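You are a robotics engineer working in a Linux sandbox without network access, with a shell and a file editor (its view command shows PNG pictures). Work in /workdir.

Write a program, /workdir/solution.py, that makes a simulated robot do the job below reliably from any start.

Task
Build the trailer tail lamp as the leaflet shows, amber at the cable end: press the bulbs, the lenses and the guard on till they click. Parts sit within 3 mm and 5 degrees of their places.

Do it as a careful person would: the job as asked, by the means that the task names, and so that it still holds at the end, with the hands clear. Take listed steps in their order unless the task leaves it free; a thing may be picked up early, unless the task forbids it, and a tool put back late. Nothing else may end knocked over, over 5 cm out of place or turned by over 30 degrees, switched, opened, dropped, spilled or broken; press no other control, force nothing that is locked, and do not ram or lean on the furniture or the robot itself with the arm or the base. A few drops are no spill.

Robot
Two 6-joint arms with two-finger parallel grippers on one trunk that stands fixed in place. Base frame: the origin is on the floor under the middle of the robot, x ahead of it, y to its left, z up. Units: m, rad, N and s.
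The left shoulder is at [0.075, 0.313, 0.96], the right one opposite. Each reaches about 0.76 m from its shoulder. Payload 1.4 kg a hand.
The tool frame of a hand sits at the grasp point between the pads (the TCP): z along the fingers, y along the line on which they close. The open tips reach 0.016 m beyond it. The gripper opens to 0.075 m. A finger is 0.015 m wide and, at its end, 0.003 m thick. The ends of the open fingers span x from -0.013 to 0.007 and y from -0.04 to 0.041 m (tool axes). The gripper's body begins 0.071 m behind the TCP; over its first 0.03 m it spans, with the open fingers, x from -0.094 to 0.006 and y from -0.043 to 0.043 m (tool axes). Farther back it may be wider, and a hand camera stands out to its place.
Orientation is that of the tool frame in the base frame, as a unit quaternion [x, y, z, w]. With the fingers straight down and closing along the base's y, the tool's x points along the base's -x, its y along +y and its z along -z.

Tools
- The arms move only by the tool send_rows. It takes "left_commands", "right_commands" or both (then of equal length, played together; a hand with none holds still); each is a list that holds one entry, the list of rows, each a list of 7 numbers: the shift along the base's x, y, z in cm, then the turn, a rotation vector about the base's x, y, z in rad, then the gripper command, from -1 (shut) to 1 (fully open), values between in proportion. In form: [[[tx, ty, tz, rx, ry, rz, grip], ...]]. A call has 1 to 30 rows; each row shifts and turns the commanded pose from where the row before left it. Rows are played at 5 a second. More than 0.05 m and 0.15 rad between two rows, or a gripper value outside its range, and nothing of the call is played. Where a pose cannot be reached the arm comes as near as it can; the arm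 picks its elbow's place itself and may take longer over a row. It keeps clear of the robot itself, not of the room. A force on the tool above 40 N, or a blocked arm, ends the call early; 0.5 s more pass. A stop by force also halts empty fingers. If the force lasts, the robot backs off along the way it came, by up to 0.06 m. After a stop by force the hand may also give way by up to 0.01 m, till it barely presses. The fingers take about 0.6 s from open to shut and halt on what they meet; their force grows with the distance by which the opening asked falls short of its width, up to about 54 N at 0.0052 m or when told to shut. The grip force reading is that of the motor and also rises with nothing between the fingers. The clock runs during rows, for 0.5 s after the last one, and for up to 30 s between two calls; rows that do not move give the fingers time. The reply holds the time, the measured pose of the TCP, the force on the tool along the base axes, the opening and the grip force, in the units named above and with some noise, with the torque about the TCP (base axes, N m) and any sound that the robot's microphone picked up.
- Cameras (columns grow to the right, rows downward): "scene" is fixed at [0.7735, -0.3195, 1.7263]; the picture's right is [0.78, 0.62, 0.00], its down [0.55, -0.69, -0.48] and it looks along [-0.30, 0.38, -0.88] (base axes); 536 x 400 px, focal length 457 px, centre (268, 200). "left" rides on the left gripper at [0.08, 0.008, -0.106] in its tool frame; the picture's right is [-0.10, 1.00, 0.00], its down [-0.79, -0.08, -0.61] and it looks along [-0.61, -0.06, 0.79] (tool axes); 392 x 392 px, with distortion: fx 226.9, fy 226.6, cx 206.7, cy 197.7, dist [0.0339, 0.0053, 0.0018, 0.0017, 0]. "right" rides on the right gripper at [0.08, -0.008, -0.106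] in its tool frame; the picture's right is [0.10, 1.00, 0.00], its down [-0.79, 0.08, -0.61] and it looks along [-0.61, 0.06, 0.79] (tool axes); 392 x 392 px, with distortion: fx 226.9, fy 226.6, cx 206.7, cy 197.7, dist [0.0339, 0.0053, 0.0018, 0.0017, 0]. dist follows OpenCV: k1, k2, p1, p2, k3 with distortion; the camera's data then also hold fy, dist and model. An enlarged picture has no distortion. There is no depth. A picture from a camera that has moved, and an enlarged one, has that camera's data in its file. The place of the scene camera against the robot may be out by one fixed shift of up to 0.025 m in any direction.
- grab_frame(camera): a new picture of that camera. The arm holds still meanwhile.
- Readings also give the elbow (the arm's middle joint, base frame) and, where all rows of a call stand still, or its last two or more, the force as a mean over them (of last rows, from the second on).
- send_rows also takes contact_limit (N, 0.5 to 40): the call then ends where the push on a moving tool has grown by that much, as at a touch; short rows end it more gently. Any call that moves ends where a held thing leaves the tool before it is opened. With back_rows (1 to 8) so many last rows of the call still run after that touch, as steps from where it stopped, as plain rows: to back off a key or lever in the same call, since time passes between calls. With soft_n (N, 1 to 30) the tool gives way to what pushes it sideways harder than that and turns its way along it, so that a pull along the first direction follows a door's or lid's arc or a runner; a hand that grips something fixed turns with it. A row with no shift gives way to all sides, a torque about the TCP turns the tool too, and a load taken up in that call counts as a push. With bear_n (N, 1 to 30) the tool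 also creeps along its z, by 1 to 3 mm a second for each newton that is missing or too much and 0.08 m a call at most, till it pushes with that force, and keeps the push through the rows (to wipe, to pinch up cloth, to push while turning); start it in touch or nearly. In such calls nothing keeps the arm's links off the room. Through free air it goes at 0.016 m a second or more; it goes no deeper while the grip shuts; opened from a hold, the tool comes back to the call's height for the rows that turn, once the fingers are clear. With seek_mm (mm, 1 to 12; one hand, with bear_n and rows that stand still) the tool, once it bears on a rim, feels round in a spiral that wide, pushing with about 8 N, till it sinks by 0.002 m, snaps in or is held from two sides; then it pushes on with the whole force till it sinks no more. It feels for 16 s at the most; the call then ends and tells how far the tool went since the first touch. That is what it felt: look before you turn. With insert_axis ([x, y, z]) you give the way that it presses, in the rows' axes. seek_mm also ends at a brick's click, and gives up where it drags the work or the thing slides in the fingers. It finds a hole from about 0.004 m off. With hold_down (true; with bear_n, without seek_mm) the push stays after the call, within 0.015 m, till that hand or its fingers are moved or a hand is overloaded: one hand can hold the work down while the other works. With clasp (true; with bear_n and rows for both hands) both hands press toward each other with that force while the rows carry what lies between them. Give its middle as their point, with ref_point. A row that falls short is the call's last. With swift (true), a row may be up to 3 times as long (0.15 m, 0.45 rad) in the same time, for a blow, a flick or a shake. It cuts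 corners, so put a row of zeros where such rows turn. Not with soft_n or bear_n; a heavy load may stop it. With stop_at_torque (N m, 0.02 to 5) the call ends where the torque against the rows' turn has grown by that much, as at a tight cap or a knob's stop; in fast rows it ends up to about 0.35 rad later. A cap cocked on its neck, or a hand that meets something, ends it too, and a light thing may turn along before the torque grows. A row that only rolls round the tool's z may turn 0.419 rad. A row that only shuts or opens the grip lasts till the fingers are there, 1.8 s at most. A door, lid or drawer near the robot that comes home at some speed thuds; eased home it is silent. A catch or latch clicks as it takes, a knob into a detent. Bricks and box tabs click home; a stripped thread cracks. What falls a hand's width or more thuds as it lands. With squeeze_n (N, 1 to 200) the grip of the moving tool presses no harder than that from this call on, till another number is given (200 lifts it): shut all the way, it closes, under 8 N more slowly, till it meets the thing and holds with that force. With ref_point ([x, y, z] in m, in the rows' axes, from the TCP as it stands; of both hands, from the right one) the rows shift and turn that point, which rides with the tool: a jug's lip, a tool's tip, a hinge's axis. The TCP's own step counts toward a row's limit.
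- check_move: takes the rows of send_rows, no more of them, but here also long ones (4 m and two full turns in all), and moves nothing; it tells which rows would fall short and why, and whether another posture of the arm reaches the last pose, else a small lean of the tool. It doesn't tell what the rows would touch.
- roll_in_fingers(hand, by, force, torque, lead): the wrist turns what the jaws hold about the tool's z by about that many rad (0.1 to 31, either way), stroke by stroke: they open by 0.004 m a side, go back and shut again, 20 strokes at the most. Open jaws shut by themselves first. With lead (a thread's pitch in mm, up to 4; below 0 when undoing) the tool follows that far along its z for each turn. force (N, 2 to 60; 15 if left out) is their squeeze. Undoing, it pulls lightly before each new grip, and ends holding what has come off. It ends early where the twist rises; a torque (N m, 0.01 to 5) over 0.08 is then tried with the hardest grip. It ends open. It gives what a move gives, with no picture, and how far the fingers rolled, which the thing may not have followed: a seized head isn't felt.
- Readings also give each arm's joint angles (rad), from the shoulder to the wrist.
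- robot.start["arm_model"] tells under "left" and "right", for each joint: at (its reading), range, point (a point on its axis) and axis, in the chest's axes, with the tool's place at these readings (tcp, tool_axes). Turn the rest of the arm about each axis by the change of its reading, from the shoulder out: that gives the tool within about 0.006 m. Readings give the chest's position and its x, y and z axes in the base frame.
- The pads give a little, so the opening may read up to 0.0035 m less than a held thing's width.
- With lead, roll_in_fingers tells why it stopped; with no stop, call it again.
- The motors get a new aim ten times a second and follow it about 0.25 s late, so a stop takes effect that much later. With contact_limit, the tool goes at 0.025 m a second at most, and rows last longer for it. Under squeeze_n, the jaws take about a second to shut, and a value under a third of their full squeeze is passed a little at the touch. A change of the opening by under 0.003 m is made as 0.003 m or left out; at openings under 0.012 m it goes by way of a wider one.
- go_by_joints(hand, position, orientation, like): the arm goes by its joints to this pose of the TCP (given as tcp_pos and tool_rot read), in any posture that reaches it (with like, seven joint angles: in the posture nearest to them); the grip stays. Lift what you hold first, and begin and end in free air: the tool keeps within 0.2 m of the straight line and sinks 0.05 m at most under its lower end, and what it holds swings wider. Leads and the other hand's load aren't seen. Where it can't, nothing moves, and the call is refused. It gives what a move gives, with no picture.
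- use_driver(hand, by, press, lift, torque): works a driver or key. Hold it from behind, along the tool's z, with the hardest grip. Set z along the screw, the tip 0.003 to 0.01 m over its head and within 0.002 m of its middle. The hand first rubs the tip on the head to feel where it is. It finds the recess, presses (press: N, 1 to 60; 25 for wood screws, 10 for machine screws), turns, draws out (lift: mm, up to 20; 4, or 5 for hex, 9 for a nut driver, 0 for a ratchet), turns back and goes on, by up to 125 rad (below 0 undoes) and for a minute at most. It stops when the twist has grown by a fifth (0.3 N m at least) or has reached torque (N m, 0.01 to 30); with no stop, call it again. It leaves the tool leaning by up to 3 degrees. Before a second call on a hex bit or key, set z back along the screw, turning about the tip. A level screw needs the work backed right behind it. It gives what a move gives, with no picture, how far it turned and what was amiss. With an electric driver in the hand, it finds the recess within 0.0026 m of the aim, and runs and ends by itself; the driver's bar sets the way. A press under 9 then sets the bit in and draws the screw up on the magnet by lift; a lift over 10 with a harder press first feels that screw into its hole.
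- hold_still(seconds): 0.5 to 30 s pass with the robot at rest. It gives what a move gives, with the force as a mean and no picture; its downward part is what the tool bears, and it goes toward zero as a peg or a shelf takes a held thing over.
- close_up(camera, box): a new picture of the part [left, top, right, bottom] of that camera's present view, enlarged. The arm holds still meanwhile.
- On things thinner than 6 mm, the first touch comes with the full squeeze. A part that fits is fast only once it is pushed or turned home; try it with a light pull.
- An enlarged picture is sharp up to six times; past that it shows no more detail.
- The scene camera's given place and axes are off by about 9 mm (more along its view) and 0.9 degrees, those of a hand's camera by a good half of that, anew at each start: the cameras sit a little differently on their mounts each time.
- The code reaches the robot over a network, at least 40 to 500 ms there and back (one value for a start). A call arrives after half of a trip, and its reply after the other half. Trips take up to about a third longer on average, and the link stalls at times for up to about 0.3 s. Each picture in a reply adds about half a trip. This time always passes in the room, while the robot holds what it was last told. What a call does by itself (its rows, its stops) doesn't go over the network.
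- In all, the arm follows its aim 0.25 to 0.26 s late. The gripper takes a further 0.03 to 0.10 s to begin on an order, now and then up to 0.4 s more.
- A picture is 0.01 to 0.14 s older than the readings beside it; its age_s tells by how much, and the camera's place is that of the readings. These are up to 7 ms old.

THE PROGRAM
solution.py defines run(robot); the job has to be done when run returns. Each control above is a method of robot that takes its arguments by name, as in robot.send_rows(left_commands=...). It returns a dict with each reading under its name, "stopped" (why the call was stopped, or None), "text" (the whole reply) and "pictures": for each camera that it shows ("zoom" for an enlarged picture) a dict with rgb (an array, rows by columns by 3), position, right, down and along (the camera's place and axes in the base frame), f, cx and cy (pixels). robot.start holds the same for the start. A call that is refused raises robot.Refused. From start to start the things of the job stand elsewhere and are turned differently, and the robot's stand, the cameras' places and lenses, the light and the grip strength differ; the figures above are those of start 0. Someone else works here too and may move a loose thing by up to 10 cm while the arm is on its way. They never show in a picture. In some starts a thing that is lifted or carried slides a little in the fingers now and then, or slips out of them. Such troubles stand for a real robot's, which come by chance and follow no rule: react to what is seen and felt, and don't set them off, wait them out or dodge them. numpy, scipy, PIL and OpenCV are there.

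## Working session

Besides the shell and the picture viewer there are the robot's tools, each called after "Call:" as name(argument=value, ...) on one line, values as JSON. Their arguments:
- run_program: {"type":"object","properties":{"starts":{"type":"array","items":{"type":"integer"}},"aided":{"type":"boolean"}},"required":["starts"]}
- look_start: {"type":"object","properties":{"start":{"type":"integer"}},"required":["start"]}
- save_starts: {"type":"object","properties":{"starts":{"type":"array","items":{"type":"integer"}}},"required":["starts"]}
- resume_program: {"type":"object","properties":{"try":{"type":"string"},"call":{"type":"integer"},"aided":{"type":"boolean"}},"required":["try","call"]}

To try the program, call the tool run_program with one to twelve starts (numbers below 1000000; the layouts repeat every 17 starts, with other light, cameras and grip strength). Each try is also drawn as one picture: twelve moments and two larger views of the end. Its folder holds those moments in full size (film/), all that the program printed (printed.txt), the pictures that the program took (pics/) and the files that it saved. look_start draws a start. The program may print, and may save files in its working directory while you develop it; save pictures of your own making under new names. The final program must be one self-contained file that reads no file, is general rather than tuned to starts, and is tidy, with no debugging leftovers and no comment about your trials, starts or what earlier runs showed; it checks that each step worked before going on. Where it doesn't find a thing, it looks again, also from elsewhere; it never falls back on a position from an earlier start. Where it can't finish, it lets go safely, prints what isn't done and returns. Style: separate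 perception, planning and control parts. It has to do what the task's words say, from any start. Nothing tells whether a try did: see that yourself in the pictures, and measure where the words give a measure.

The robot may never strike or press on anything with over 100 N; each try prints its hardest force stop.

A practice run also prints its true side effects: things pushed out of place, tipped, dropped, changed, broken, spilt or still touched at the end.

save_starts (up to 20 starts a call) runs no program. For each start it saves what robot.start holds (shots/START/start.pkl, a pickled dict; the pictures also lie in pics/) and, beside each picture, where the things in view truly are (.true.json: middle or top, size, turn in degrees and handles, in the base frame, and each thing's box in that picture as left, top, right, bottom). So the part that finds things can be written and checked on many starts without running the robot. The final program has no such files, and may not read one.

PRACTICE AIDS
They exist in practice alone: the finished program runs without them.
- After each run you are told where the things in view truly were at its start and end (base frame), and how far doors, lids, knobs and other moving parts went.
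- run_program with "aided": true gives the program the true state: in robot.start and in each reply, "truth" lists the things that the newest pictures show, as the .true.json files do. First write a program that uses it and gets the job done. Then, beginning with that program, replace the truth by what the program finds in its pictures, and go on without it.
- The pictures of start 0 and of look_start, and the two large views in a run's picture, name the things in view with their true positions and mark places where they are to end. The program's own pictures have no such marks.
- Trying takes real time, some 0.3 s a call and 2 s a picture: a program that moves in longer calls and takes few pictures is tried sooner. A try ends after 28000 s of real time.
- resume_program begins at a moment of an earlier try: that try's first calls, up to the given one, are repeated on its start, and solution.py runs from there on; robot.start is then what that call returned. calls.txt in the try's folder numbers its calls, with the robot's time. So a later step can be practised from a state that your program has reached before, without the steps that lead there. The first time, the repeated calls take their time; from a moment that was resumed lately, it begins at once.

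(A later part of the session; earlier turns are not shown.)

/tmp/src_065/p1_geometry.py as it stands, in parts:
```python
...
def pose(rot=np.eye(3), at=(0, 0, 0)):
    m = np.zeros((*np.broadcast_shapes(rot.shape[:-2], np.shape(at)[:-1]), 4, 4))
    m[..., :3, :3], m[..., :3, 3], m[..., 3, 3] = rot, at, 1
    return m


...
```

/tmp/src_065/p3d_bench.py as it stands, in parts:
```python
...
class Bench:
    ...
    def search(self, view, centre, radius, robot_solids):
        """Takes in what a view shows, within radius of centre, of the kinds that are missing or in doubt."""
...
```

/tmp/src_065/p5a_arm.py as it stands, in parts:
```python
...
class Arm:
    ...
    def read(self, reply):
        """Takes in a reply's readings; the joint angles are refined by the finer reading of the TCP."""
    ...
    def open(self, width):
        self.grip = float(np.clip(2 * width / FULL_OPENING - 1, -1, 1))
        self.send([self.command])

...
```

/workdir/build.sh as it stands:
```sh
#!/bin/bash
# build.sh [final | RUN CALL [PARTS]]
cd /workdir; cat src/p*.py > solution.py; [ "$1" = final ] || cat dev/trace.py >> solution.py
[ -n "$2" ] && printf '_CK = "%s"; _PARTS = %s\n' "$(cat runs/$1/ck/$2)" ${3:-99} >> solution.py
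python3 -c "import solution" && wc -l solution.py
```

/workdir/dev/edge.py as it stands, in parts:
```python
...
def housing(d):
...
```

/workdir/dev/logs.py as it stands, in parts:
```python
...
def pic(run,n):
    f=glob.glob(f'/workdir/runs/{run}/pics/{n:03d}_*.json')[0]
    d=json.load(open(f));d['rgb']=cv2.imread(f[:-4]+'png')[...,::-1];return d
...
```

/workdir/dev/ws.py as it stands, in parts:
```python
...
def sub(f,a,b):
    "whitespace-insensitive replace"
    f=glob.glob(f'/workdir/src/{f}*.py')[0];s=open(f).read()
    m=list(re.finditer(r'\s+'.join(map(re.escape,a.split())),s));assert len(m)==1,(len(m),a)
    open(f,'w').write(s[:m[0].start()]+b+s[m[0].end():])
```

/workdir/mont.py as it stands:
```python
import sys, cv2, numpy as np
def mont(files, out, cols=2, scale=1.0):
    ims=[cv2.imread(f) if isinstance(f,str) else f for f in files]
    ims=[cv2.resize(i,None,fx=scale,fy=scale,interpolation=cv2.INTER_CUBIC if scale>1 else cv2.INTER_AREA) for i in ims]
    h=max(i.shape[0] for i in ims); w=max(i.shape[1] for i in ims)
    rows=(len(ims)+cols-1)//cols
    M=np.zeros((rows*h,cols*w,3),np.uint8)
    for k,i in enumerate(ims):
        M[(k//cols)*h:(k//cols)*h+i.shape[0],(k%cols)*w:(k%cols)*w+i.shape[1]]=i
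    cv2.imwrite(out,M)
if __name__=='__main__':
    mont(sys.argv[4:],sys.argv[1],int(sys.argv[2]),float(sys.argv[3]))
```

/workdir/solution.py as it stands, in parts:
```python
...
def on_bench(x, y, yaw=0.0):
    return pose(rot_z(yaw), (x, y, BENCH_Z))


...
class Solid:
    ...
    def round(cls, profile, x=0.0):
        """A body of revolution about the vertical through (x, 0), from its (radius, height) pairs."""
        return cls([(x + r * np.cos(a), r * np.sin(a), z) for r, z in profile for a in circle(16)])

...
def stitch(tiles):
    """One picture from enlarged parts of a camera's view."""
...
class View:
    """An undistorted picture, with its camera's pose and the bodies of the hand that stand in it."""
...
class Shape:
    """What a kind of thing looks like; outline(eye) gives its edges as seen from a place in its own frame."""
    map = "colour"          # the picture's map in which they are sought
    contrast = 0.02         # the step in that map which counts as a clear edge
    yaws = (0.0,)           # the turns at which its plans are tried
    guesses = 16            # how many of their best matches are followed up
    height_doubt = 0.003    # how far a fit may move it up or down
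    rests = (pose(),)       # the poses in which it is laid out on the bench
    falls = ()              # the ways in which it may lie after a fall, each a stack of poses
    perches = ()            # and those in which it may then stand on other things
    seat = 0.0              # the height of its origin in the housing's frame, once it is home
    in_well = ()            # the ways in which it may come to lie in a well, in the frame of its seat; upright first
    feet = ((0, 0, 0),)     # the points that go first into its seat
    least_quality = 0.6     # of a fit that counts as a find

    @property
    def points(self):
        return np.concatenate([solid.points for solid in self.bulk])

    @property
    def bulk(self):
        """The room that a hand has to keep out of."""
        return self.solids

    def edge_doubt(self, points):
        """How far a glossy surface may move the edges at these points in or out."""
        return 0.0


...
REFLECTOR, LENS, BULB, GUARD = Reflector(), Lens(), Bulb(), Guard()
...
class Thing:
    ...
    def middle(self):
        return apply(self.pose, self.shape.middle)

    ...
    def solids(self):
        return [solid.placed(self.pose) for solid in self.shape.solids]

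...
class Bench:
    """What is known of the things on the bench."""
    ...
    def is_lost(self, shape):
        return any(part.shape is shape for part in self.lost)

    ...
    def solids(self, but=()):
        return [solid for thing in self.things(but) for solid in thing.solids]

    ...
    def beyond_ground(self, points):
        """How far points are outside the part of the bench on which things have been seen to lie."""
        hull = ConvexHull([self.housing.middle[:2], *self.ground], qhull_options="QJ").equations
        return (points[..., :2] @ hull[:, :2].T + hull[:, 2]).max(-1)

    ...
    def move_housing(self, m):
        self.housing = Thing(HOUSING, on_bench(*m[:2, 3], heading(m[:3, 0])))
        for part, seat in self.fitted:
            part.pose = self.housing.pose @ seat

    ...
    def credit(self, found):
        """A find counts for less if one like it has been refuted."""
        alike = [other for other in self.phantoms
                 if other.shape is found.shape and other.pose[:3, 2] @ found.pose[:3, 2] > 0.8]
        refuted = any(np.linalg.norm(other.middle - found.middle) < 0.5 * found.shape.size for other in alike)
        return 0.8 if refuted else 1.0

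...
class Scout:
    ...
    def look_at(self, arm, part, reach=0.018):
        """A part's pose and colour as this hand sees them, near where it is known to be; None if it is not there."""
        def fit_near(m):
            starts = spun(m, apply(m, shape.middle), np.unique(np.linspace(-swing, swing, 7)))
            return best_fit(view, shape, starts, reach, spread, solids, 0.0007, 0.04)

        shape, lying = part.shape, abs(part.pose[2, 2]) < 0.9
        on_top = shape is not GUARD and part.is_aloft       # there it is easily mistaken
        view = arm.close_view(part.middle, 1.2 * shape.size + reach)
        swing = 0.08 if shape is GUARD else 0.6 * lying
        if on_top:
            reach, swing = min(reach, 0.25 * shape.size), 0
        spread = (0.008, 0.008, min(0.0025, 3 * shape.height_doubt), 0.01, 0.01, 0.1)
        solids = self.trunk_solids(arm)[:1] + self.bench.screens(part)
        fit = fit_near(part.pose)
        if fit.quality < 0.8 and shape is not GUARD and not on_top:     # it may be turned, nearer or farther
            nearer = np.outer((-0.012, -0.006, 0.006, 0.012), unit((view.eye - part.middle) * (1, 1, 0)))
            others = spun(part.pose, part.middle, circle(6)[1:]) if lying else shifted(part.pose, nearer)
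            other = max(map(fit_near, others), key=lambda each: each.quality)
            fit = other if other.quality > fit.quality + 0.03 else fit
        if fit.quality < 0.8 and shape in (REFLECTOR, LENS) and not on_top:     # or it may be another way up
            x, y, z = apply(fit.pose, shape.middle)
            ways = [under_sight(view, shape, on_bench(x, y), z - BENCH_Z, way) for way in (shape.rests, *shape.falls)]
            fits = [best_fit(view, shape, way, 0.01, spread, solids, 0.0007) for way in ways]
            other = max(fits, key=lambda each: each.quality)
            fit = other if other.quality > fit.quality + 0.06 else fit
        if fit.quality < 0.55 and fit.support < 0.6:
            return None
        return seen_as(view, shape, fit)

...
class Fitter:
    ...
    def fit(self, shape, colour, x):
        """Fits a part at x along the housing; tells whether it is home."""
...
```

```bash
cd /workdir && sed -n '/^def outline_in/,$p' src/p3a_camera.py; sed -n '/^class Lens/,/^class /p' src/p3c_parts.py; grep -n -A12 "^def lifted" src/*.py; grep -n "^RISE" src/*.py; grep -n -A14 "def close_view" src/p5a_arm.py
```

```text
def outline_in(view, shape, m, solids):
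    """The visible points of a shape's outline at pose m: their places in it, pixels, normals and bright sides."""
    outline = shape.outline(apply(inverse(m), view.eye))
    points, tangents, brights = np.split(outline[view.shows(apply(m, outline[:, :3]), solids)], 3, axis=1)
    pixels = view.project(apply(m, points))
    normals = unit(view.project(apply(m, points + 1e-4 * tangents)) - pixels)[:, ::-1] * (-1, 1)
    bright = view.project(apply(m, points + 1e-4 * brights)) - pixels
    return points, pixels, normals, np.sign(np.round((bright * normals).sum(1), 9))


@dataclass
class Fit:
    pose: np.ndarray
    covariance: np.ndarray
    support: float      # the share of the visible outline that lies on edges of the picture
    quality: float = 0.0    # also weighs how well the edges' directions agree, and how much is in view


def fit_outline(view, shape, start, spread, reaches, solids, prior, jaws=None):
    """Moves a shape from start till its outline lies on the picture's edges.

    spread: how far the pose may be from prior, as three shifts and three turns in the axes of the world or the jaws.
    reaches: how far to look for edges in each round, in metres at the shape.
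    """
    root = np.kron(np.eye(2), (prior if jaws is None else inverse(jaws) @ prior)[:3, :3]) / np.array(spread)[:, None]
    m, stiffness = start, np.eye(7)
    swell = 0.0     # the seventh unknown: how far outside the outline the edges seem to be
    stiffness[:6, :6] = root.T @ root
    for reach in reaches:
        points, pixels, normals, signs = outline_in(view, shape, m, solids)
        if len(points) < 12:
            return Fit(m, np.linalg.inv(stiffness)[:6, :6], 0.0)
        scale = view.scale(apply(m, points.mean(0)))
        from_middle = pixels - view.project(apply(m, shape.middle))
        outward = np.sign((from_middle * normals).sum(1)) * shape.edge_doubt(points) * scale
        pixels, width = pixels + (swell * outward)[:, None] * normals, max(1.5, reach * scale)
        offsets, slopes = find_edges(view, shape.map, pixels, normals, signs, width)
        targets = pixels + (offsets + BLOOM * signs)[:, None] * normals
        strength, noise = np.clip(slopes / shape.contrast, 0, 1), max(0.35, 0.2 * width)
        for _ in range(4):
            error, jacobian = edge_errors(view, m, points, targets, normals)
            error, jacobian = error + swell * outward, np.c_[jacobian, outward]
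            weight = strength ** 2 / (noise ** 2 + error ** 2) / 4
            information = stiffness + jacobian.T @ (jacobian * weight[:, None])
            pull = stiffness @ np.r_[untwist(inverse(prior) @ m), swell] + jacobian.T @ (weight * error)
            step = -np.linalg.solve(information, pull)
            m, swell = m @ twist(step), swell + step[6]
    on_edge = (np.abs(error) < max(0.8, 0.35 * width)) & (strength > 0.4)
    return Fit(m, np.linalg.inv(information)[:6, :6], on_edge.mean())


def edge_errors(view, m, points, targets, normals):
    """The distances in pixels of a shape's points from their edges, and how they change with its pose."""
    local = view.from_world @ m
    c = apply(local, points)
    flat = c[:, :2] / c[:, 2:]
    error = ((view.f * flat + view.centre - targets) * normals).sum(1)
    gradient = (view.f / c[:, 2:] * np.c_[normals, -(flat * normals).sum(1)]) @ local[:3, :3]
    return error, np.c_[gradient, np.cross(points, gradient)]


def outline_shift(view, shape, a, b, solids):
    """How far a shape's edges at pose b are from those at pose a, as a root mean square in metres at the shape."""
    points, pixels, normals, _ = outline_in(view, shape, a, solids)
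    return np.sqrt(np.mean(edge_errors(view, b, points, pixels, normals)[0] ** 2)) / view.scale(apply(a, shape.middle))


def slide_outline(view, shape, m, reach, solids, pitch=0.00125):
    """Slides a shape along the picture's axes by up to reach, in steps of pitch: the best pose and its merit."""
    points, pixels, normals, signs = outline_in(view, shape, m, solids)
    if len(points) < 12:
        return m, 0.0
    centre = apply(m, points.mean(0))
    shrink = min(1.0, 0.7 ** round(-np.log(pitch * view.scale(centre)) / np.log(0.7)))
    span = np.minimum(np.broadcast_to(reach, 2) * view.scale(centre) * shrink + 1, EDGE_BORDER - 1).astype(int)
    slope_x, slope_y, cosine, sine = view.edges(shape.map, shrink, shape.contrast)
    merit, cells = 0, np.round((pixels + 0.5) * shrink - 0.5).astype(int) + EDGE_BORDER
    for (u, v), (nx, ny), sign in zip(cells, normals, signs):
        window = np.s_[v - span[1]:v + span[1] + 1, u - span[0]:u + span[0] + 1]
        if sign:
            merit = merit + sign * (nx * slope_x[window] + ny * slope_y[window])
        else:
            merit = merit + (nx * nx - ny * ny) * cosine[window] + 2 * nx * ny * sine[window]
    shift = (np.array(np.unravel_index(merit.argmax(), merit.shape))[::-1] - span) / shrink
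    turn = turn_between(centre - view.eye, view.rays(view.project(centre) + shift))
    return pose(at=view.eye) @ pose(turn) @ pose(at=-view.eye) @ m, merit.max() / len(points)


def best_fit(view, shape, starts, reach, spread, solids=(), finest=0.001, favour=0.0, jaws=None):
    """Slides a shape from each of several poses, and fits it from the two that do best.

    favour: the head start of the middle one of these poses.
    jaws: the pose of the fingers, if they hold it. It cannot then be off towards either of them.
    """
    ways = np.array([jaws is None, 1.0])
    slid = [(*slide_outline(view, shape, m, reach * ways, solids), m, favour * (k == len(starts) // 2))
            for k, m in enumerate(starts)]
    fits = []
    for m, _, start, lead in sorted(slid, key=lambda each: -each[1] - 2 * each[3])[:2]:
        fit = fit_outline(view, shape, m, spread, (0.003, 0.002, 0.0015, 0.001, finest), solids, start, jaws)
        if finest < 0.001:      # edges that run side by side may have been taken for one another
            m = slide_outline(view, shape, pose(start[:3, :3], fit.pose[:3, 3]), 0.003 * ways, solids, 0.0005)[0]
            second = fit_outline(view, shape, m, spread, (0.001, 0.001, finest, finest), solids, start, jaws)
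            fit = second if second.support > fit.support + 0.05 else fit
        merit = slide_outline(view, shape, fit.pose, 0, solids)[1]
        outline = shape.outline(apply(inverse(fit.pose), view.eye))
        in_view = view.shows(apply(fit.pose, outline[:, :3]), solids).sum()
        fit.quality = (fit.support + merit) / 2 * min(1.0, in_view / min(0.6 * len(outline), 200))
        fits.append((fit.quality + lead, fit))
    return max(fits, key=lambda each: each[0])[1]


def match_plan(view, plan, centre, radius, yaws, count, solids=()):
    """The poses at which the picture, laid flat at the plan's height, looks most like the plan."""
    half = int(radius / plan.step) + plan.image.shape[1] // 2
    lens = np.array([[view.f, 0, view.centre[0]], [0, view.f, view.centre[1]], [0, 0, 1]])
    corner = -half * plan.step
    grid = np.array([[plan.step, 0, corner], [0, plan.step, corner], [0, 0, plan.height], [0, 0, 1]])
    blur = 0.7 * plan.step * view.f / (1.4 * (view.eye[2] - BENCH_Z))
    blurred = cv2.GaussianBlur(view.maps["colour"], (0, 0), max(0.5, blur))
    peaks = []
    for yaw in yaws:
        frame = on_bench(*centre[:2], yaw)
        flat = cv2.warpPerspective(blurred, lens @ (view.from_world @ frame)[:3] @ grid, (2 * half, 2 * half),
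                                   flags=cv2.WARP_INVERSE_MAP | cv2.INTER_LINEAR, borderMode=cv2.BORDER_REPLICATE)
        merit = plan.match(flat)
        rows, columns = np.nonzero((merit > 0.15) & (merit == cv2.dilate(merit, np.ones((7, 7), np.uint8))))
        middles = (np.c_[columns, rows] + np.array(plan.image.shape[1::-1]) // 2 - half) * plan.step
        poses = frame @ pose(at=np.c_[middles, 0 * rows])
        seen = view.shows(poses[:, :3, 3] + UP * plan.height) & (np.hypot(*middles.T) < radius)
        peaks += zip(merit[rows, columns][seen], poses[seen])
    poses = np.reshape([m for _, m in sorted(peaks, key=lambda peak: -peak[0])[:40 * count]], (-1, 4, 4))
    best = []
    for m in poses[view.shows(poses[:, :3, 3] + UP * plan.height, solids)]:
        if not any(np.less(gap(m, other), (0.015, 0.2)).all() for other in best):
            best.append(m)
            if len(best) == count:
                break
    return best
class Lens(Shape):
    """Its origin is in the middle of its foot."""
    name, middle, size = "lens", (0, 0, 0.023), 0.036
    RADIUS, HEIGHT = 0.028, 0.046
    PROFILE = [(0.028, 0), (0.028, 0.0296), (0.0269, 0.0344), (0.0238, 0.0402), (0.0179, 0.046)]
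    seat, contrast = 0.022, 0.015
    solids = [Solid.round(PROFILE)]
    plans = [Plan.spot(0.03, 0.024, colour) for colour in (ORANGE, PAPER)]
    # On its top, its side or its shoulder.
    falls = (upside_down(HEIGHT), lying(RADIUS, np.pi / 2, 24), lying(0.0374, np.radians(111), 24))
    in_well, perches = (leaning(0, 0, 0.003, 1),), tumbled(middle, (0.04, 0.064))

    def outline(self, eye):
        end = ring(*self.PROFILE[-1], 32) if eye[2] > self.HEIGHT else facing(ring(*self.PROFILE[0], 32), eye)
        mouth = [ring(0.0254, 0, 40)] * int(unit(eye)[2] < -0.3)
        return np.concatenate([silhouette(self.PROFILE, eye, 0.002), end, *mouth])

    def edge_doubt(self, points):
        return 0.0003


class Bulb(Shape):
src/p4a_room.py:82:def lifted(model, tcp, height):
src/p4a_room.py-83-    """The pose this high on the way up from a working pose. Close to the trunk, that way bends away from it."""
src/p4a_room.py-84-    slant = np.interp((inverse(model.foot) @ tcp)[..., 0, 3], (0.205, 0.23), (0.8, 0))
src/p4a_room.py-85-    ahead = slant * np.maximum(0, height - 0.012)
src/p4a_room.py-86-    return shifted(tcp, np.multiply.outer(height, UP) + np.multiply.outer(ahead, (1, 0, 0)))
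src/p4a_room.py-87-
src/p4a_room.py-88-
src/p4a_room.py-89-def working_cost(relief, model, tcp, width):
src/p4a_room.py-90-    """How awkward each of a stack of working poses is; infinite if the hand does not fit or reach."""
src/p4a_room.py-91-    midway = lifted(model, tcp, 0.025)
src/p4a_room.py-92-    q, raised = model.joints(tcp), model.joints(lifted(model, tcp, RISE))
src/p4a_room.py-93-    room = np.minimum(joint_room(q), joint_room(raised) + 0.02)
src/p4a_room.py-94-    swerve = np.abs((midway - tcp)[:, 0, 3] * tcp[:, 0, 1])
src/p4a_room.py:8:RISE = 0.055    # the hand comes and goes straight up and down by this much, and looks from there
215:    def close_view(self, centre, radius):
216-        whole = self.as_view(self.robot.start["pictures"][self.side])
217-        if radius * whole.scale(centre) > whole.size[1] / 2:
218-            return self.fine_view()
219-        return self.as_view(close_up(self.robot, self.side, whole, centre, radius))
```

```bash
cd /workdir && grep -n -A32 "def push" src/p5a_arm.py; grep -h "push" runs/066_start150/trace.txt runs/066_start155/trace.txt | cut -c1-330; python - <<'E'
import glob,re
for f in sorted(glob.glob('/workdir/runs/0[4-6]*_start*/trace.txt')):
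    L=open(f).read().splitlines()
    for i,l in enumerate(L):
        if 'SETBACK the lens is not where' in l:
            n=l.split()[0]
            fs=[re.search(r'sup (\S+) q (\S+) (\[.*?\])',x).groups() for x in L[max(0,i-14):i] if x.split()[0]==n and 'fit lens' in x]
            if fs: print(f.split('/')[3],n,L[i-1].split('lens')[-1],'first',fs[0],'best',max(fs,key=lambda t:float(t[1])))
E
```

```text
182:    def push(self, tcp, point):
183-        """Pushes straight down with a point of the hand, ever harder till there is a click; then eases off."""
184-        start, clicks, force, shares = backward(self.side, self.command), self.clicks, np.zeros(3), self.shares(point)
185-        while self.clicks == clicks and np.linalg.norm(self.force) < self.HARDEST_PUSH and force[2] > -40:
186-            drift = apply(self.tcp, point) - apply(tcp, point)
187-            if drift[2] < -0.012 or np.hypot(*drift[:2]) > 0.007:
188-                break
189-            force -= np.r_[np.clip(400 * drift[:2], -1, 1), 2.5]
190-            self.drive([start + shares @ force])
191-        self.drive(start + np.outer(np.linspace(1, 0, 6), shares @ force))
192-
193-    def relax(self):
194-        """Takes the command back to where the arm is."""
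195-        self.drive([self.q + self.lag])
196-
197-    def open(self, width):
198-        self.grip = float(np.clip(2 * width / FULL_OPENING - 1, -1, 1))
199-        self.send([self.command])
200-
201-    def shut(self, squeeze):
202-        self.grip = -1.0
203-        self.send([self.command], squeeze_n=squeeze)
204-
205-    def as_view(self, picture):
206-        blinds = [solid.placed(inverse(self.model.mount)) for solid in hand_solids(self.width)]
207-        return View(picture, self.model, self.q, blinds)
208-
209-    def view(self):
210-        return self.as_view(self.robot.grab_frame(camera=self.side)["pictures"][self.side])
211-
212-    def fine_view(self):
213-        return self.as_view(mosaic(self.robot, self.side, 2))
214-
 265     push -0.1,0.1,-0.2(-1,1,6) -0.0,0.2,-0.5(-0,1,8) -0.2,0.3,-0.9(-1,0,11) -0.5,-0.0,-1.1(-1,1,13) -0.4,0.0,-1.2(-1,0,15) -0.9,-0.4,-2.2(-2,1,17) -0.3,-0.4,-1.4(1,0,4)
 313     push 0.7,-0.0,0.5(-0,-0,7) 0.5,-0.3,0.1(4,-2,10) 0.0,-0.3,-0.2(0,0,12) 0.3,0.1,-0.5(3,-2,14) 0.1,0.1,-0.6(-0,0,16) 0.1,-0.5,-1.0(1,0,17) -0.4,-0.5,-2.0(2,-1,21) 0.1,-0.5,-0.3(-1,2,4)
 370     push 2.1,-0.0,-0.8(1,-1,5) 1.2,-1.3,-1.4(-1,1,8) 1.0,-0.6,-1.9(-1,1,13) 0.5,-0.2,-2.3(-1,1,15) 0.1,0.3,-2.8(-0,-0,17) -0.9,0.7,-3.3(0,-0,20) 2.0,-1.6,-0.3(-1,0,4)
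 413     push 2.3,-1.4,0.1(1,0,7) 1.8,-1.5,-0.7(-2,1,9) 1.4,-0.6,-1.5(-0,1,12) 3.2,-4.3,-6.9(-2,1,12) 4.4,-3.8,-8.1(-0,0,13) 2.5,-3.8,-14.3(3,-3,14) 7.7,-9.4,-8.0(0,-1,-2)
 468     push 0.0,-0.4,-0.4(-1,1,7) -0.0,-0.1,-0.7(1,-0,8) 0.0,-0.2,-1.0(-3,1,9) 0.0,0.1,-1.1(-2,2,13) 0.0,0.2,-1.2(-1,1,15) -0.7,0.1,-2.4(-2,-0,17) -0.1,-0.6,-1.5(-0,-0,4)
 514     push 0.7,-0.3,-0.1(4,-3,7) 0.5,-0.3,-0.6(4,-2,9) 0.3,-0.3,-0.7(-1,-0,10) 0.2,0.1,-1.0(-3,2,13) -0.7,0.1,-2.0(2,-0,16) 0.8,0.1,-1.1(3,-2,4)
 584     push 0.7,-0.3,0.6(2,-1,6) 0.5,0.2,-0.1(-0,-0,10) 0.2,0.3,-0.4(1,1,12) -0.4,0.1,-0.9(1,1,14) -1.1,0.7,-2.2(-0,2,17) 0.8,0.1,-0.1(-5,2,3)
 902     push 2.6,-1.9,-0.0(-2,2,6) 2.2,-0.6,-1.0(-2,1,10) 0.9,-0.6,-1.5(-1,2,12) 0.7,-0.3,-2.8(0,1,14) -0.2,0.3,-4.0(-1,1,17) -1.6,1.6,-5.2(-4,3,19) 3.1,-2.3,0.5(-1,1,3)
 961     push 0.9,0.2,0.6(1,-1,7) 0.6,0.1,0.3(1,-0,10) -0.1,-0.3,0.2(-0,0,10) -0.2,0.1,-0.2(4,-2,14) -1.0,-0.4,-1.3(1,-1,16) 0.5,-1.1,0.0(-4,2,3)
 260     push 0.0,-0.2,0.3(-2,2,6) 0.1,0.0,0.2(-1,0,8) -0.1,0.1,-0.0(0,0,11) -0.1,-0.0,-0.3(-1,2,12) -0.2,0.2,-0.6(-1,0,15) -0.2,-0.3,-0.8(-1,1,17) -0.6,0.7,-1.9(-0,0,19) 0.1,-0.4,-0.6(0,-1,5)
 313     push 0.7,0.4,0.5(3,-1,8) 0.4,0.2,0.0(2,-1,9) -0.1,-0.1,-0.0(-2,1,10) 0.1,0.0,-0.6(-0,1,14) -0.5,0.2,-1.9(-1,2,16) 0.8,-0.9,-0.3(0,0,6)
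 447     push 3.1,0.8,0.4(0,1,6) -0.2,1.2,-1.1(-4,-2,9) 0.5,0.3,-2.1(-1,-1,12) 0.4,-0.1,-3.3(-1,0,15) -0.5,0.3,-4.4(-0,-0,15) 0.1,-0.3,-6.2(-1,-1,18) -1.8,-0.6,-9.0(1,1,20) -2.1,-0.6,-9.8(-2,-1,23) -2.4,-0.6,-10.8(-1,0,26) -3.7,-1.5,-16.7(-4,-2,28) 4.7,1.5,0.0(-1,-1,3)
 464     push 2.9,0.6,-2.0(-2,1,5) 2.6,1.7,-3.0(1,2,10) 1.1,1.3,-4.4(2,1,12) -0.4,0.3,-6.0(-3,-1,13) -0.9,0.4,-7.0(-1,1,18) -0.3,0.5,-7.7(-2,1,19) -2.9,-0.8,-10.2(-1,1,21) 2.6,1.5,-0.8(-5,-4,3)
 505     push 0.8,0.3,0.5(1,1,7) 0.3,-0.1,0.3(-2,2,8) -0.2,-0.4,0.0(2,-0,11) -0.2,-0.2,-0.2(1,-0,14) -0.2,-0.0,-0.4(-0,0,16) -0.1,0.6,-1.4(-1,1,19) 0.3,-0.4,-0.4(-3,2,4)
 549     push -0.0,-0.1,0.2(0,0,6) -0.0,0.1,-0.0(2,-2,9) -0.3,0.4,-0.4(-1,1,11) -0.4,0.3,-0.6(-1,0,13) -1.0,0.9,-1.8(-2,2,16) -0.1,0.0,-0.3(-1,2,5)
 626     push 1.2,1.5,-0.6(-1,-0,7) 1.0,0.9,-1.4(2,3,9) 0.4,0.6,-2.5(-1,-1,12) 0.3,0.5,-3.5(1,2,14) -0.7,0.1,-4.6(0,1,17) -1.1,-0.6,-5.6(-1,-0,20) -3.3,-1.1,-8.2(-1,-0,22) 1.5,0.9,-0.3(-3,-1,3)
 716     push 1.4,0.6,0.1(2,3,6) 0.6,1.1,-1.2(-0,-0,10) 0.0,0.8,-2.3(-4,-1,10) -0.5,0.3,-4.1(-2,-0,14) 1.1,0.8,0.0(2,1,4)
 775     push 0.2,0.6,0.3(0,1,6) -0.4,0.6,-0.3(-3,-2,8) -0.8,0.4,-1.1(-2,-1,11) -0.9,0.1,-2.0(-4,-1,13) -0.9,-0.2,-3.2(-2,-2,16) -0.9,-0.1,-3.8(-1,1,18) -2.1,-0.6,-5.6(-5,-2,22) -0.5,1.7,0.2(-0,-0,5)
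045_start90 621  [ 637.2 -524.7  740. ] first ('0.57', '0.55', '[0.3 0.4 3.6]') best ('0.57', '0.55', '[0.3 0.4 3.6]')
045_start93 549  [ 651.7 -184.6  740. ] first ('0.09', '0.12', '[10.1 16.4  2.9]') best ('0.15', '0.13', '[18.1 20.1  4.3]')
045_start99 469  [624.7 -95.3 740. ] first ('0.18', '0.13', '[28.7  7.1  4.6]') best ('0.18', '0.20', '[ 12.4 -11.7   0.1]')
046_start100 445  [ 632.  -157.6  740. ] first ('0.21', '0.13', '[10.6 -6.8  3.9]') best ('0.17', '0.15', '[-14.1  -1.7  -4.1]')
050_start112 527  [ 387.8 -727.   740. ] first ('0.03', '0.02', '[-11.2  20.6   0.3]') best ('0.08', '0.05', '[22.1  9.   0.3]')
055_start116 1246  [ 420.1 -856.7  768. ] first ('0.33', '0.31', '[-16.    7.7  -8.6]') best ('0.49', '0.34', '[-21.5  22.4  -3.8]')
055_start116 1293  [ 372.8 -804.   768. ] first ('0.23', '0.21', '[-3.2 -6.4  0.2]') best ('0.36', '0.33', '[-13.1   5.5   3.7]')
059_start124 596  [ 639.4 -491.9  740. ] first ('0.44', '0.52', '[-16.1 -11.3   1.4]') best ('0.50', '0.55', '[ -4.6 -10.9   1.6]')
063_start130 556  [ 411.6 -522.8  740. ] first ('0.06', '0.08', '[-6.5  3.1 -0.3]') best ('0.07', '0.11', '[  2.9 -13.2   0.7]')
063_start133 680  [689.1  10.  740. ] first ('0.56', '0.53', '[-0.9  1.2  1.8]') best ('0.59', '0.55', '[-2.8 -2.9  1.7]')
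063_start133 695  [689.3   9.7 740. ] first ('0.59', '0.55', '[-1.1  1.5  2. ]') best ('0.59', '0.55', '[-1.1  1.5  2. ]')
063_start135 469  [ 656.5 -256.7  740. ] first ('0.08', '0.11', '[1.3 7.1 0.5]') best ('0.25', '0.28', '[32.9 15.   2.9]')
064_start140 482  [ 336.6 -594.6  740. ] first ('0.03', '0.04', '[20.8 -6.1  1. ]') best ('0.15', '0.19', '[51.8  2.1  1. ]')
066_start150 605  [667.6   4.  740. ] first ('0.56', '0.53', '[-1.   1.3  2.2]') best ('0.56', '0.53', '[-1.   1.3  2.2]')
066_start150 657  [667.7   7.2 740. ] first ('0.59', '0.54', '[-0.9 -2.8  2.1]') best ('0.60', '0.55', '[-2.9 -2.8  2. ]')
066_start150 736  [606.3 154.1 768. ] first ('0.05', '0.07', '[10.3 -5.2  1. ]') best ('0.17', '0.15', '[-3.6 12.1  2.5]')
066_start150 789  [665.6   2.9 740. ] first ('0.54', '0.51', '[1.5 2.  1.9]') best ('0.55', '0.52', '[-2.4 -2.4  1.8]')
```

```bash
cd /workdir && grep -n -B6 -A6 "beyond_ground" src/p4*.py | cut -c1-170; cat dev/ws.py
```

```text
src/p4b_planner.py-200-        return costs
src/p4b_planner.py-201-
src/p4b_planner.py-202-    def free_spots(self, relief, count=14):
src/p4b_planner.py-203-        """Free places among the things, spread evenly, from the one nearest to the housing on."""
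src/p4b_planner.py-204-        centre = self.bench.housing.pose[:3, 3]
src/p4b_planner.py-205-        points = centre + np.array([*itertools.product(*[np.arange(-0.45, 0.45, 0.02)] * 2, [0.0])])
src/p4b_planner.py:206:        points = points[(self.bench.beyond_ground(points) < -0.01) & (relief.headroom(points[:, None], 0.06) > -0.001)]
src/p4b_planner.py-207-        away = np.linalg.norm(points - centre, axis=1)
src/p4b_planner.py-208-        spots = []
src/p4b_planner.py-209-        while len(points) and len(spots) < count:
src/p4b_planner.py-210-            spots.append(points[away.argmin()])
src/p4b_planner.py-211-            apart = np.linalg.norm(points - spots[-1], axis=1) > 0.08
src/p4b_planner.py-212-            points, away = points[apart], away[apart]
--
src/p4b_planner.py-323-            placed = shifted(poses, (*spot[:2], BENCH_Z) + np.outer(drop - lowest, UP))
src/p4b_planner.py-324-            costs = np.max([working_cost(relief, self.models[side], placed @ tcp, np.full(len(poses), held.opening))
src/p4b_planner.py-325-                            for tcp in tcps], axis=0)
src/p4b_planner.py-326-            for margin, price in ((0.004, np.inf), (0.012, 4), (0.03, 2), (0.05, 1)):
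src/p4b_planner.py-327-                costs[relief.headroom(apply(placed, points), margin) < -0.001] += price
src/p4b_planner.py-328-            costs += 10 * lean + 300 * drop + self.penalty(side, placed @ held.tcp)
src/p4b_planner.py:329:            costs += 200 * np.maximum(0, self.bench.beyond_ground(apply(placed, points)).max(1) - 0.03)
src/p4b_planner.py-330-            moves.append(Move(costs.min(), side, placed[costs.argmin()], held))
src/p4b_planner.py-331-        return cheapest(moves)
src/p4b_planner.py-332-
src/p4b_planner.py-333-    def press(self, part):
src/p4b_planner.py-334-        """The move that sets shut fingers on a part's top; None if there is none."""
src/p4b_planner.py-335-        return self.meet(part, METHODS[part.shape].presses)
import glob,re
def sub(f,a,b):
    "whitespace-insensitive replace"
    f=glob.glob(f'/workdir/src/{f}*.py')[0];s=open(f).read()
    m=list(re.finditer(r'\s+'.join(map(re.escape,a.split())),s));assert len(m)==1,(len(m),a)
    open(f,'w').write(s[:m[0].start()]+b+s[m[0].end():])
```

```bash
cd /workdir/dev && export OMP_NUM_THREADS=1 && python - <<'E'
from ws import sub
sub('p3b','least_quality = 0.6     # of a fit that counts as a find','least_quality = 0.6     # of a fit that counts as a find\n    least_likeness = 0.55   # and of one that bears a find out')
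sub('p3c','seat, contrast = 0.022, 0.015','seat, contrast, least_likeness = 0.022, 0.015, 0.45     # the white one hardly shows against the leaflet')
sub('p5b','if fit.quality < 0.55 and fit.support < 0.6:','if fit.quality < shape.least_likeness and fit.support < 0.6:')
sub('p3d','''hull = ConvexHull([self.housing.middle[:2], *self.ground], qhull_options="QJ").equations''',
'''hull = ConvexHull([*self.housing.solids[0].points[:, :2], *self.ground], qhull_options="QJ").equations''')
sub('p3d','"""A find counts for less if one like it has been refuted."""','"""A find counts for less if one like it has been refuted, or if a lost part would have had to stray far."""')
sub('p3d','return 0.8 if refuted else 1.0','astray = self.is_lost(found.shape) and self.beyond_ground(found.middle) > 0.25\n        return 0.8 if refuted or astray else 1.0')
E
cd .. && ./build.sh final && awk 'length>120' solution.py; cd dev; cat lib.py | head -12; python - <<'E'
from logs import *
run='065_start150'
for ns in ([899,907],[910,913],[917,920]):
    ps=[pic(run,n) for n in range(ns[0],ns[1]+1)]
    v=View(stitch(ps))
    for on in (0,1):
        b=Bench();b.move_housing(on_bench(.471,.08,np.radians(-49)));b.searches=6
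        b.ground=[(.442,.446),(.234,.338),(.215,.127),(.357,-.072),(.738,-.175),(.721,.03),(.72,.18)]
        b.lost=[Thing(LENS,on_bench(.72,.03),'clear')]
        b.missing=lambda q=0:[(LENS,'clear')]
        if not on: b.credit=lambda f:1.0
        b.search(v,np.array([.35,.7,.76]),.35,[])
        print(ns,on,[(t.colour,round(t.quality,2),t.middle.round(2)) for t in b.loose])
E
```

```text
2737 solution.py
import glob,pickle,sys,os,time
for _f in sorted(glob.glob('/workdir/src/p*.py')): exec(compile(open(_f).read(),_f,'exec'))
np.set_printoptions(precision=4,suppress=True,linewidth=170)
def thing(truth,name): return [t for t in truth if name in t['name']]
def true_housing(truth):
    h=thing(truth,'housing')[0];return on_bench(*h['centre'][:2],np.radians(h['yaw']))@pose(at=[.02,0,0])
def draw(view,shape,m,k=2,col=(0,255,0),im=None,solids=()):
    if im is None: im=cv2.resize((255*(view.rgb[...,::-1]/255.)**.8).astype(np.uint8),None,fx=k,fy=k,interpolation=cv2.INTER_CUBIC)
    if shape is not None:
        for u in outline_in(view,shape,m,solids)[1]: cv2.circle(im,tuple(np.round(((u+.5)*k-.5)*16).astype(int)),14,col,-1,cv2.LINE_AA,4)
    return im
sys.path.insert(0,'/workdir')
[899, 907] 0 []
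[899, 907] 1 []
[910, 913] 0 []
[910, 913] 1 []
[917, 920] 0 []
[917, 920] 1 []
```

```bash
cd /workdir/dev && export OMP_NUM_THREADS=1 && python - <<'E'
from logs import *
run='065_start150'
for n0 in (873,881,889,894,910,917):
    ps=[pic(run,n) for n in range(n0,n0+4)]
    v=View(stitch(ps));print(n0,v.eye.round(2),v.pose[:3,2].round(2))
    for on in (0,1):
        b=Bench();b.move_housing(on_bench(.471,.08,np.radians(-49)));b.searches=6
        b.ground=[(.442,.446),(.234,.338),(.215,.127),(.357,-.072),(.738,-.175),(.721,.03),(.72,.18)]
        b.lost=[Thing(LENS,on_bench(.72,.03),'clear')]
        b.missing=lambda q=0:[(LENS,'clear')]
        if not on: b.credit=lambda f:1.0
        got=[];b.take_in=lambda v,f:got.append(f)
        b.search(v,np.array([.35,.75,.76]),.25,[])
        print('  ',on,[(t.colour,round(t.quality,2),t.middle.round(2)) for t in sorted(got,key=lambda t:-t.quality)[:2]])
E
cd .. && ./build.sh
```

```text
873 [ 0.41 -0.51  1.  ] [ 0.72  0.45 -0.53]
   0 []
   1 []
881 [0.5  0.43 0.93] [ 0.74  0.66 -0.15]
   0 [('clear', np.float64(0.14), array([0.54, 0.7 , 0.77]))]
   1 [('clear', np.float64(0.11), array([0.54, 0.7 , 0.77]))]
889 [ 0.28 -0.48  1.08] [-0.2  -0.22 -0.96]
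   0 []
   1 []
894 [ 0.47 -0.61  0.9 ] [ 0.96 -0.24 -0.14]
   0 []
   1 []
910 [ 0.5  -0.32  0.96] [ 0.95  0.02 -0.32]
   0 []
   1 []
917 [0.27 0.5  1.05] [ 0.03  0.73 -0.68]
   0 [('clear', np.float64(0.51), array([0.35, 0.8 , 0.77])), ('clear', np.float64(0.51), array([0.48, 0.81, 0.77]))]
   1 [('clear', np.float64(0.41), array([0.35, 0.8 , 0.77])), ('clear', np.float64(0.41), array([0.48, 0.81, 0.77]))]
2862 solution.py
```

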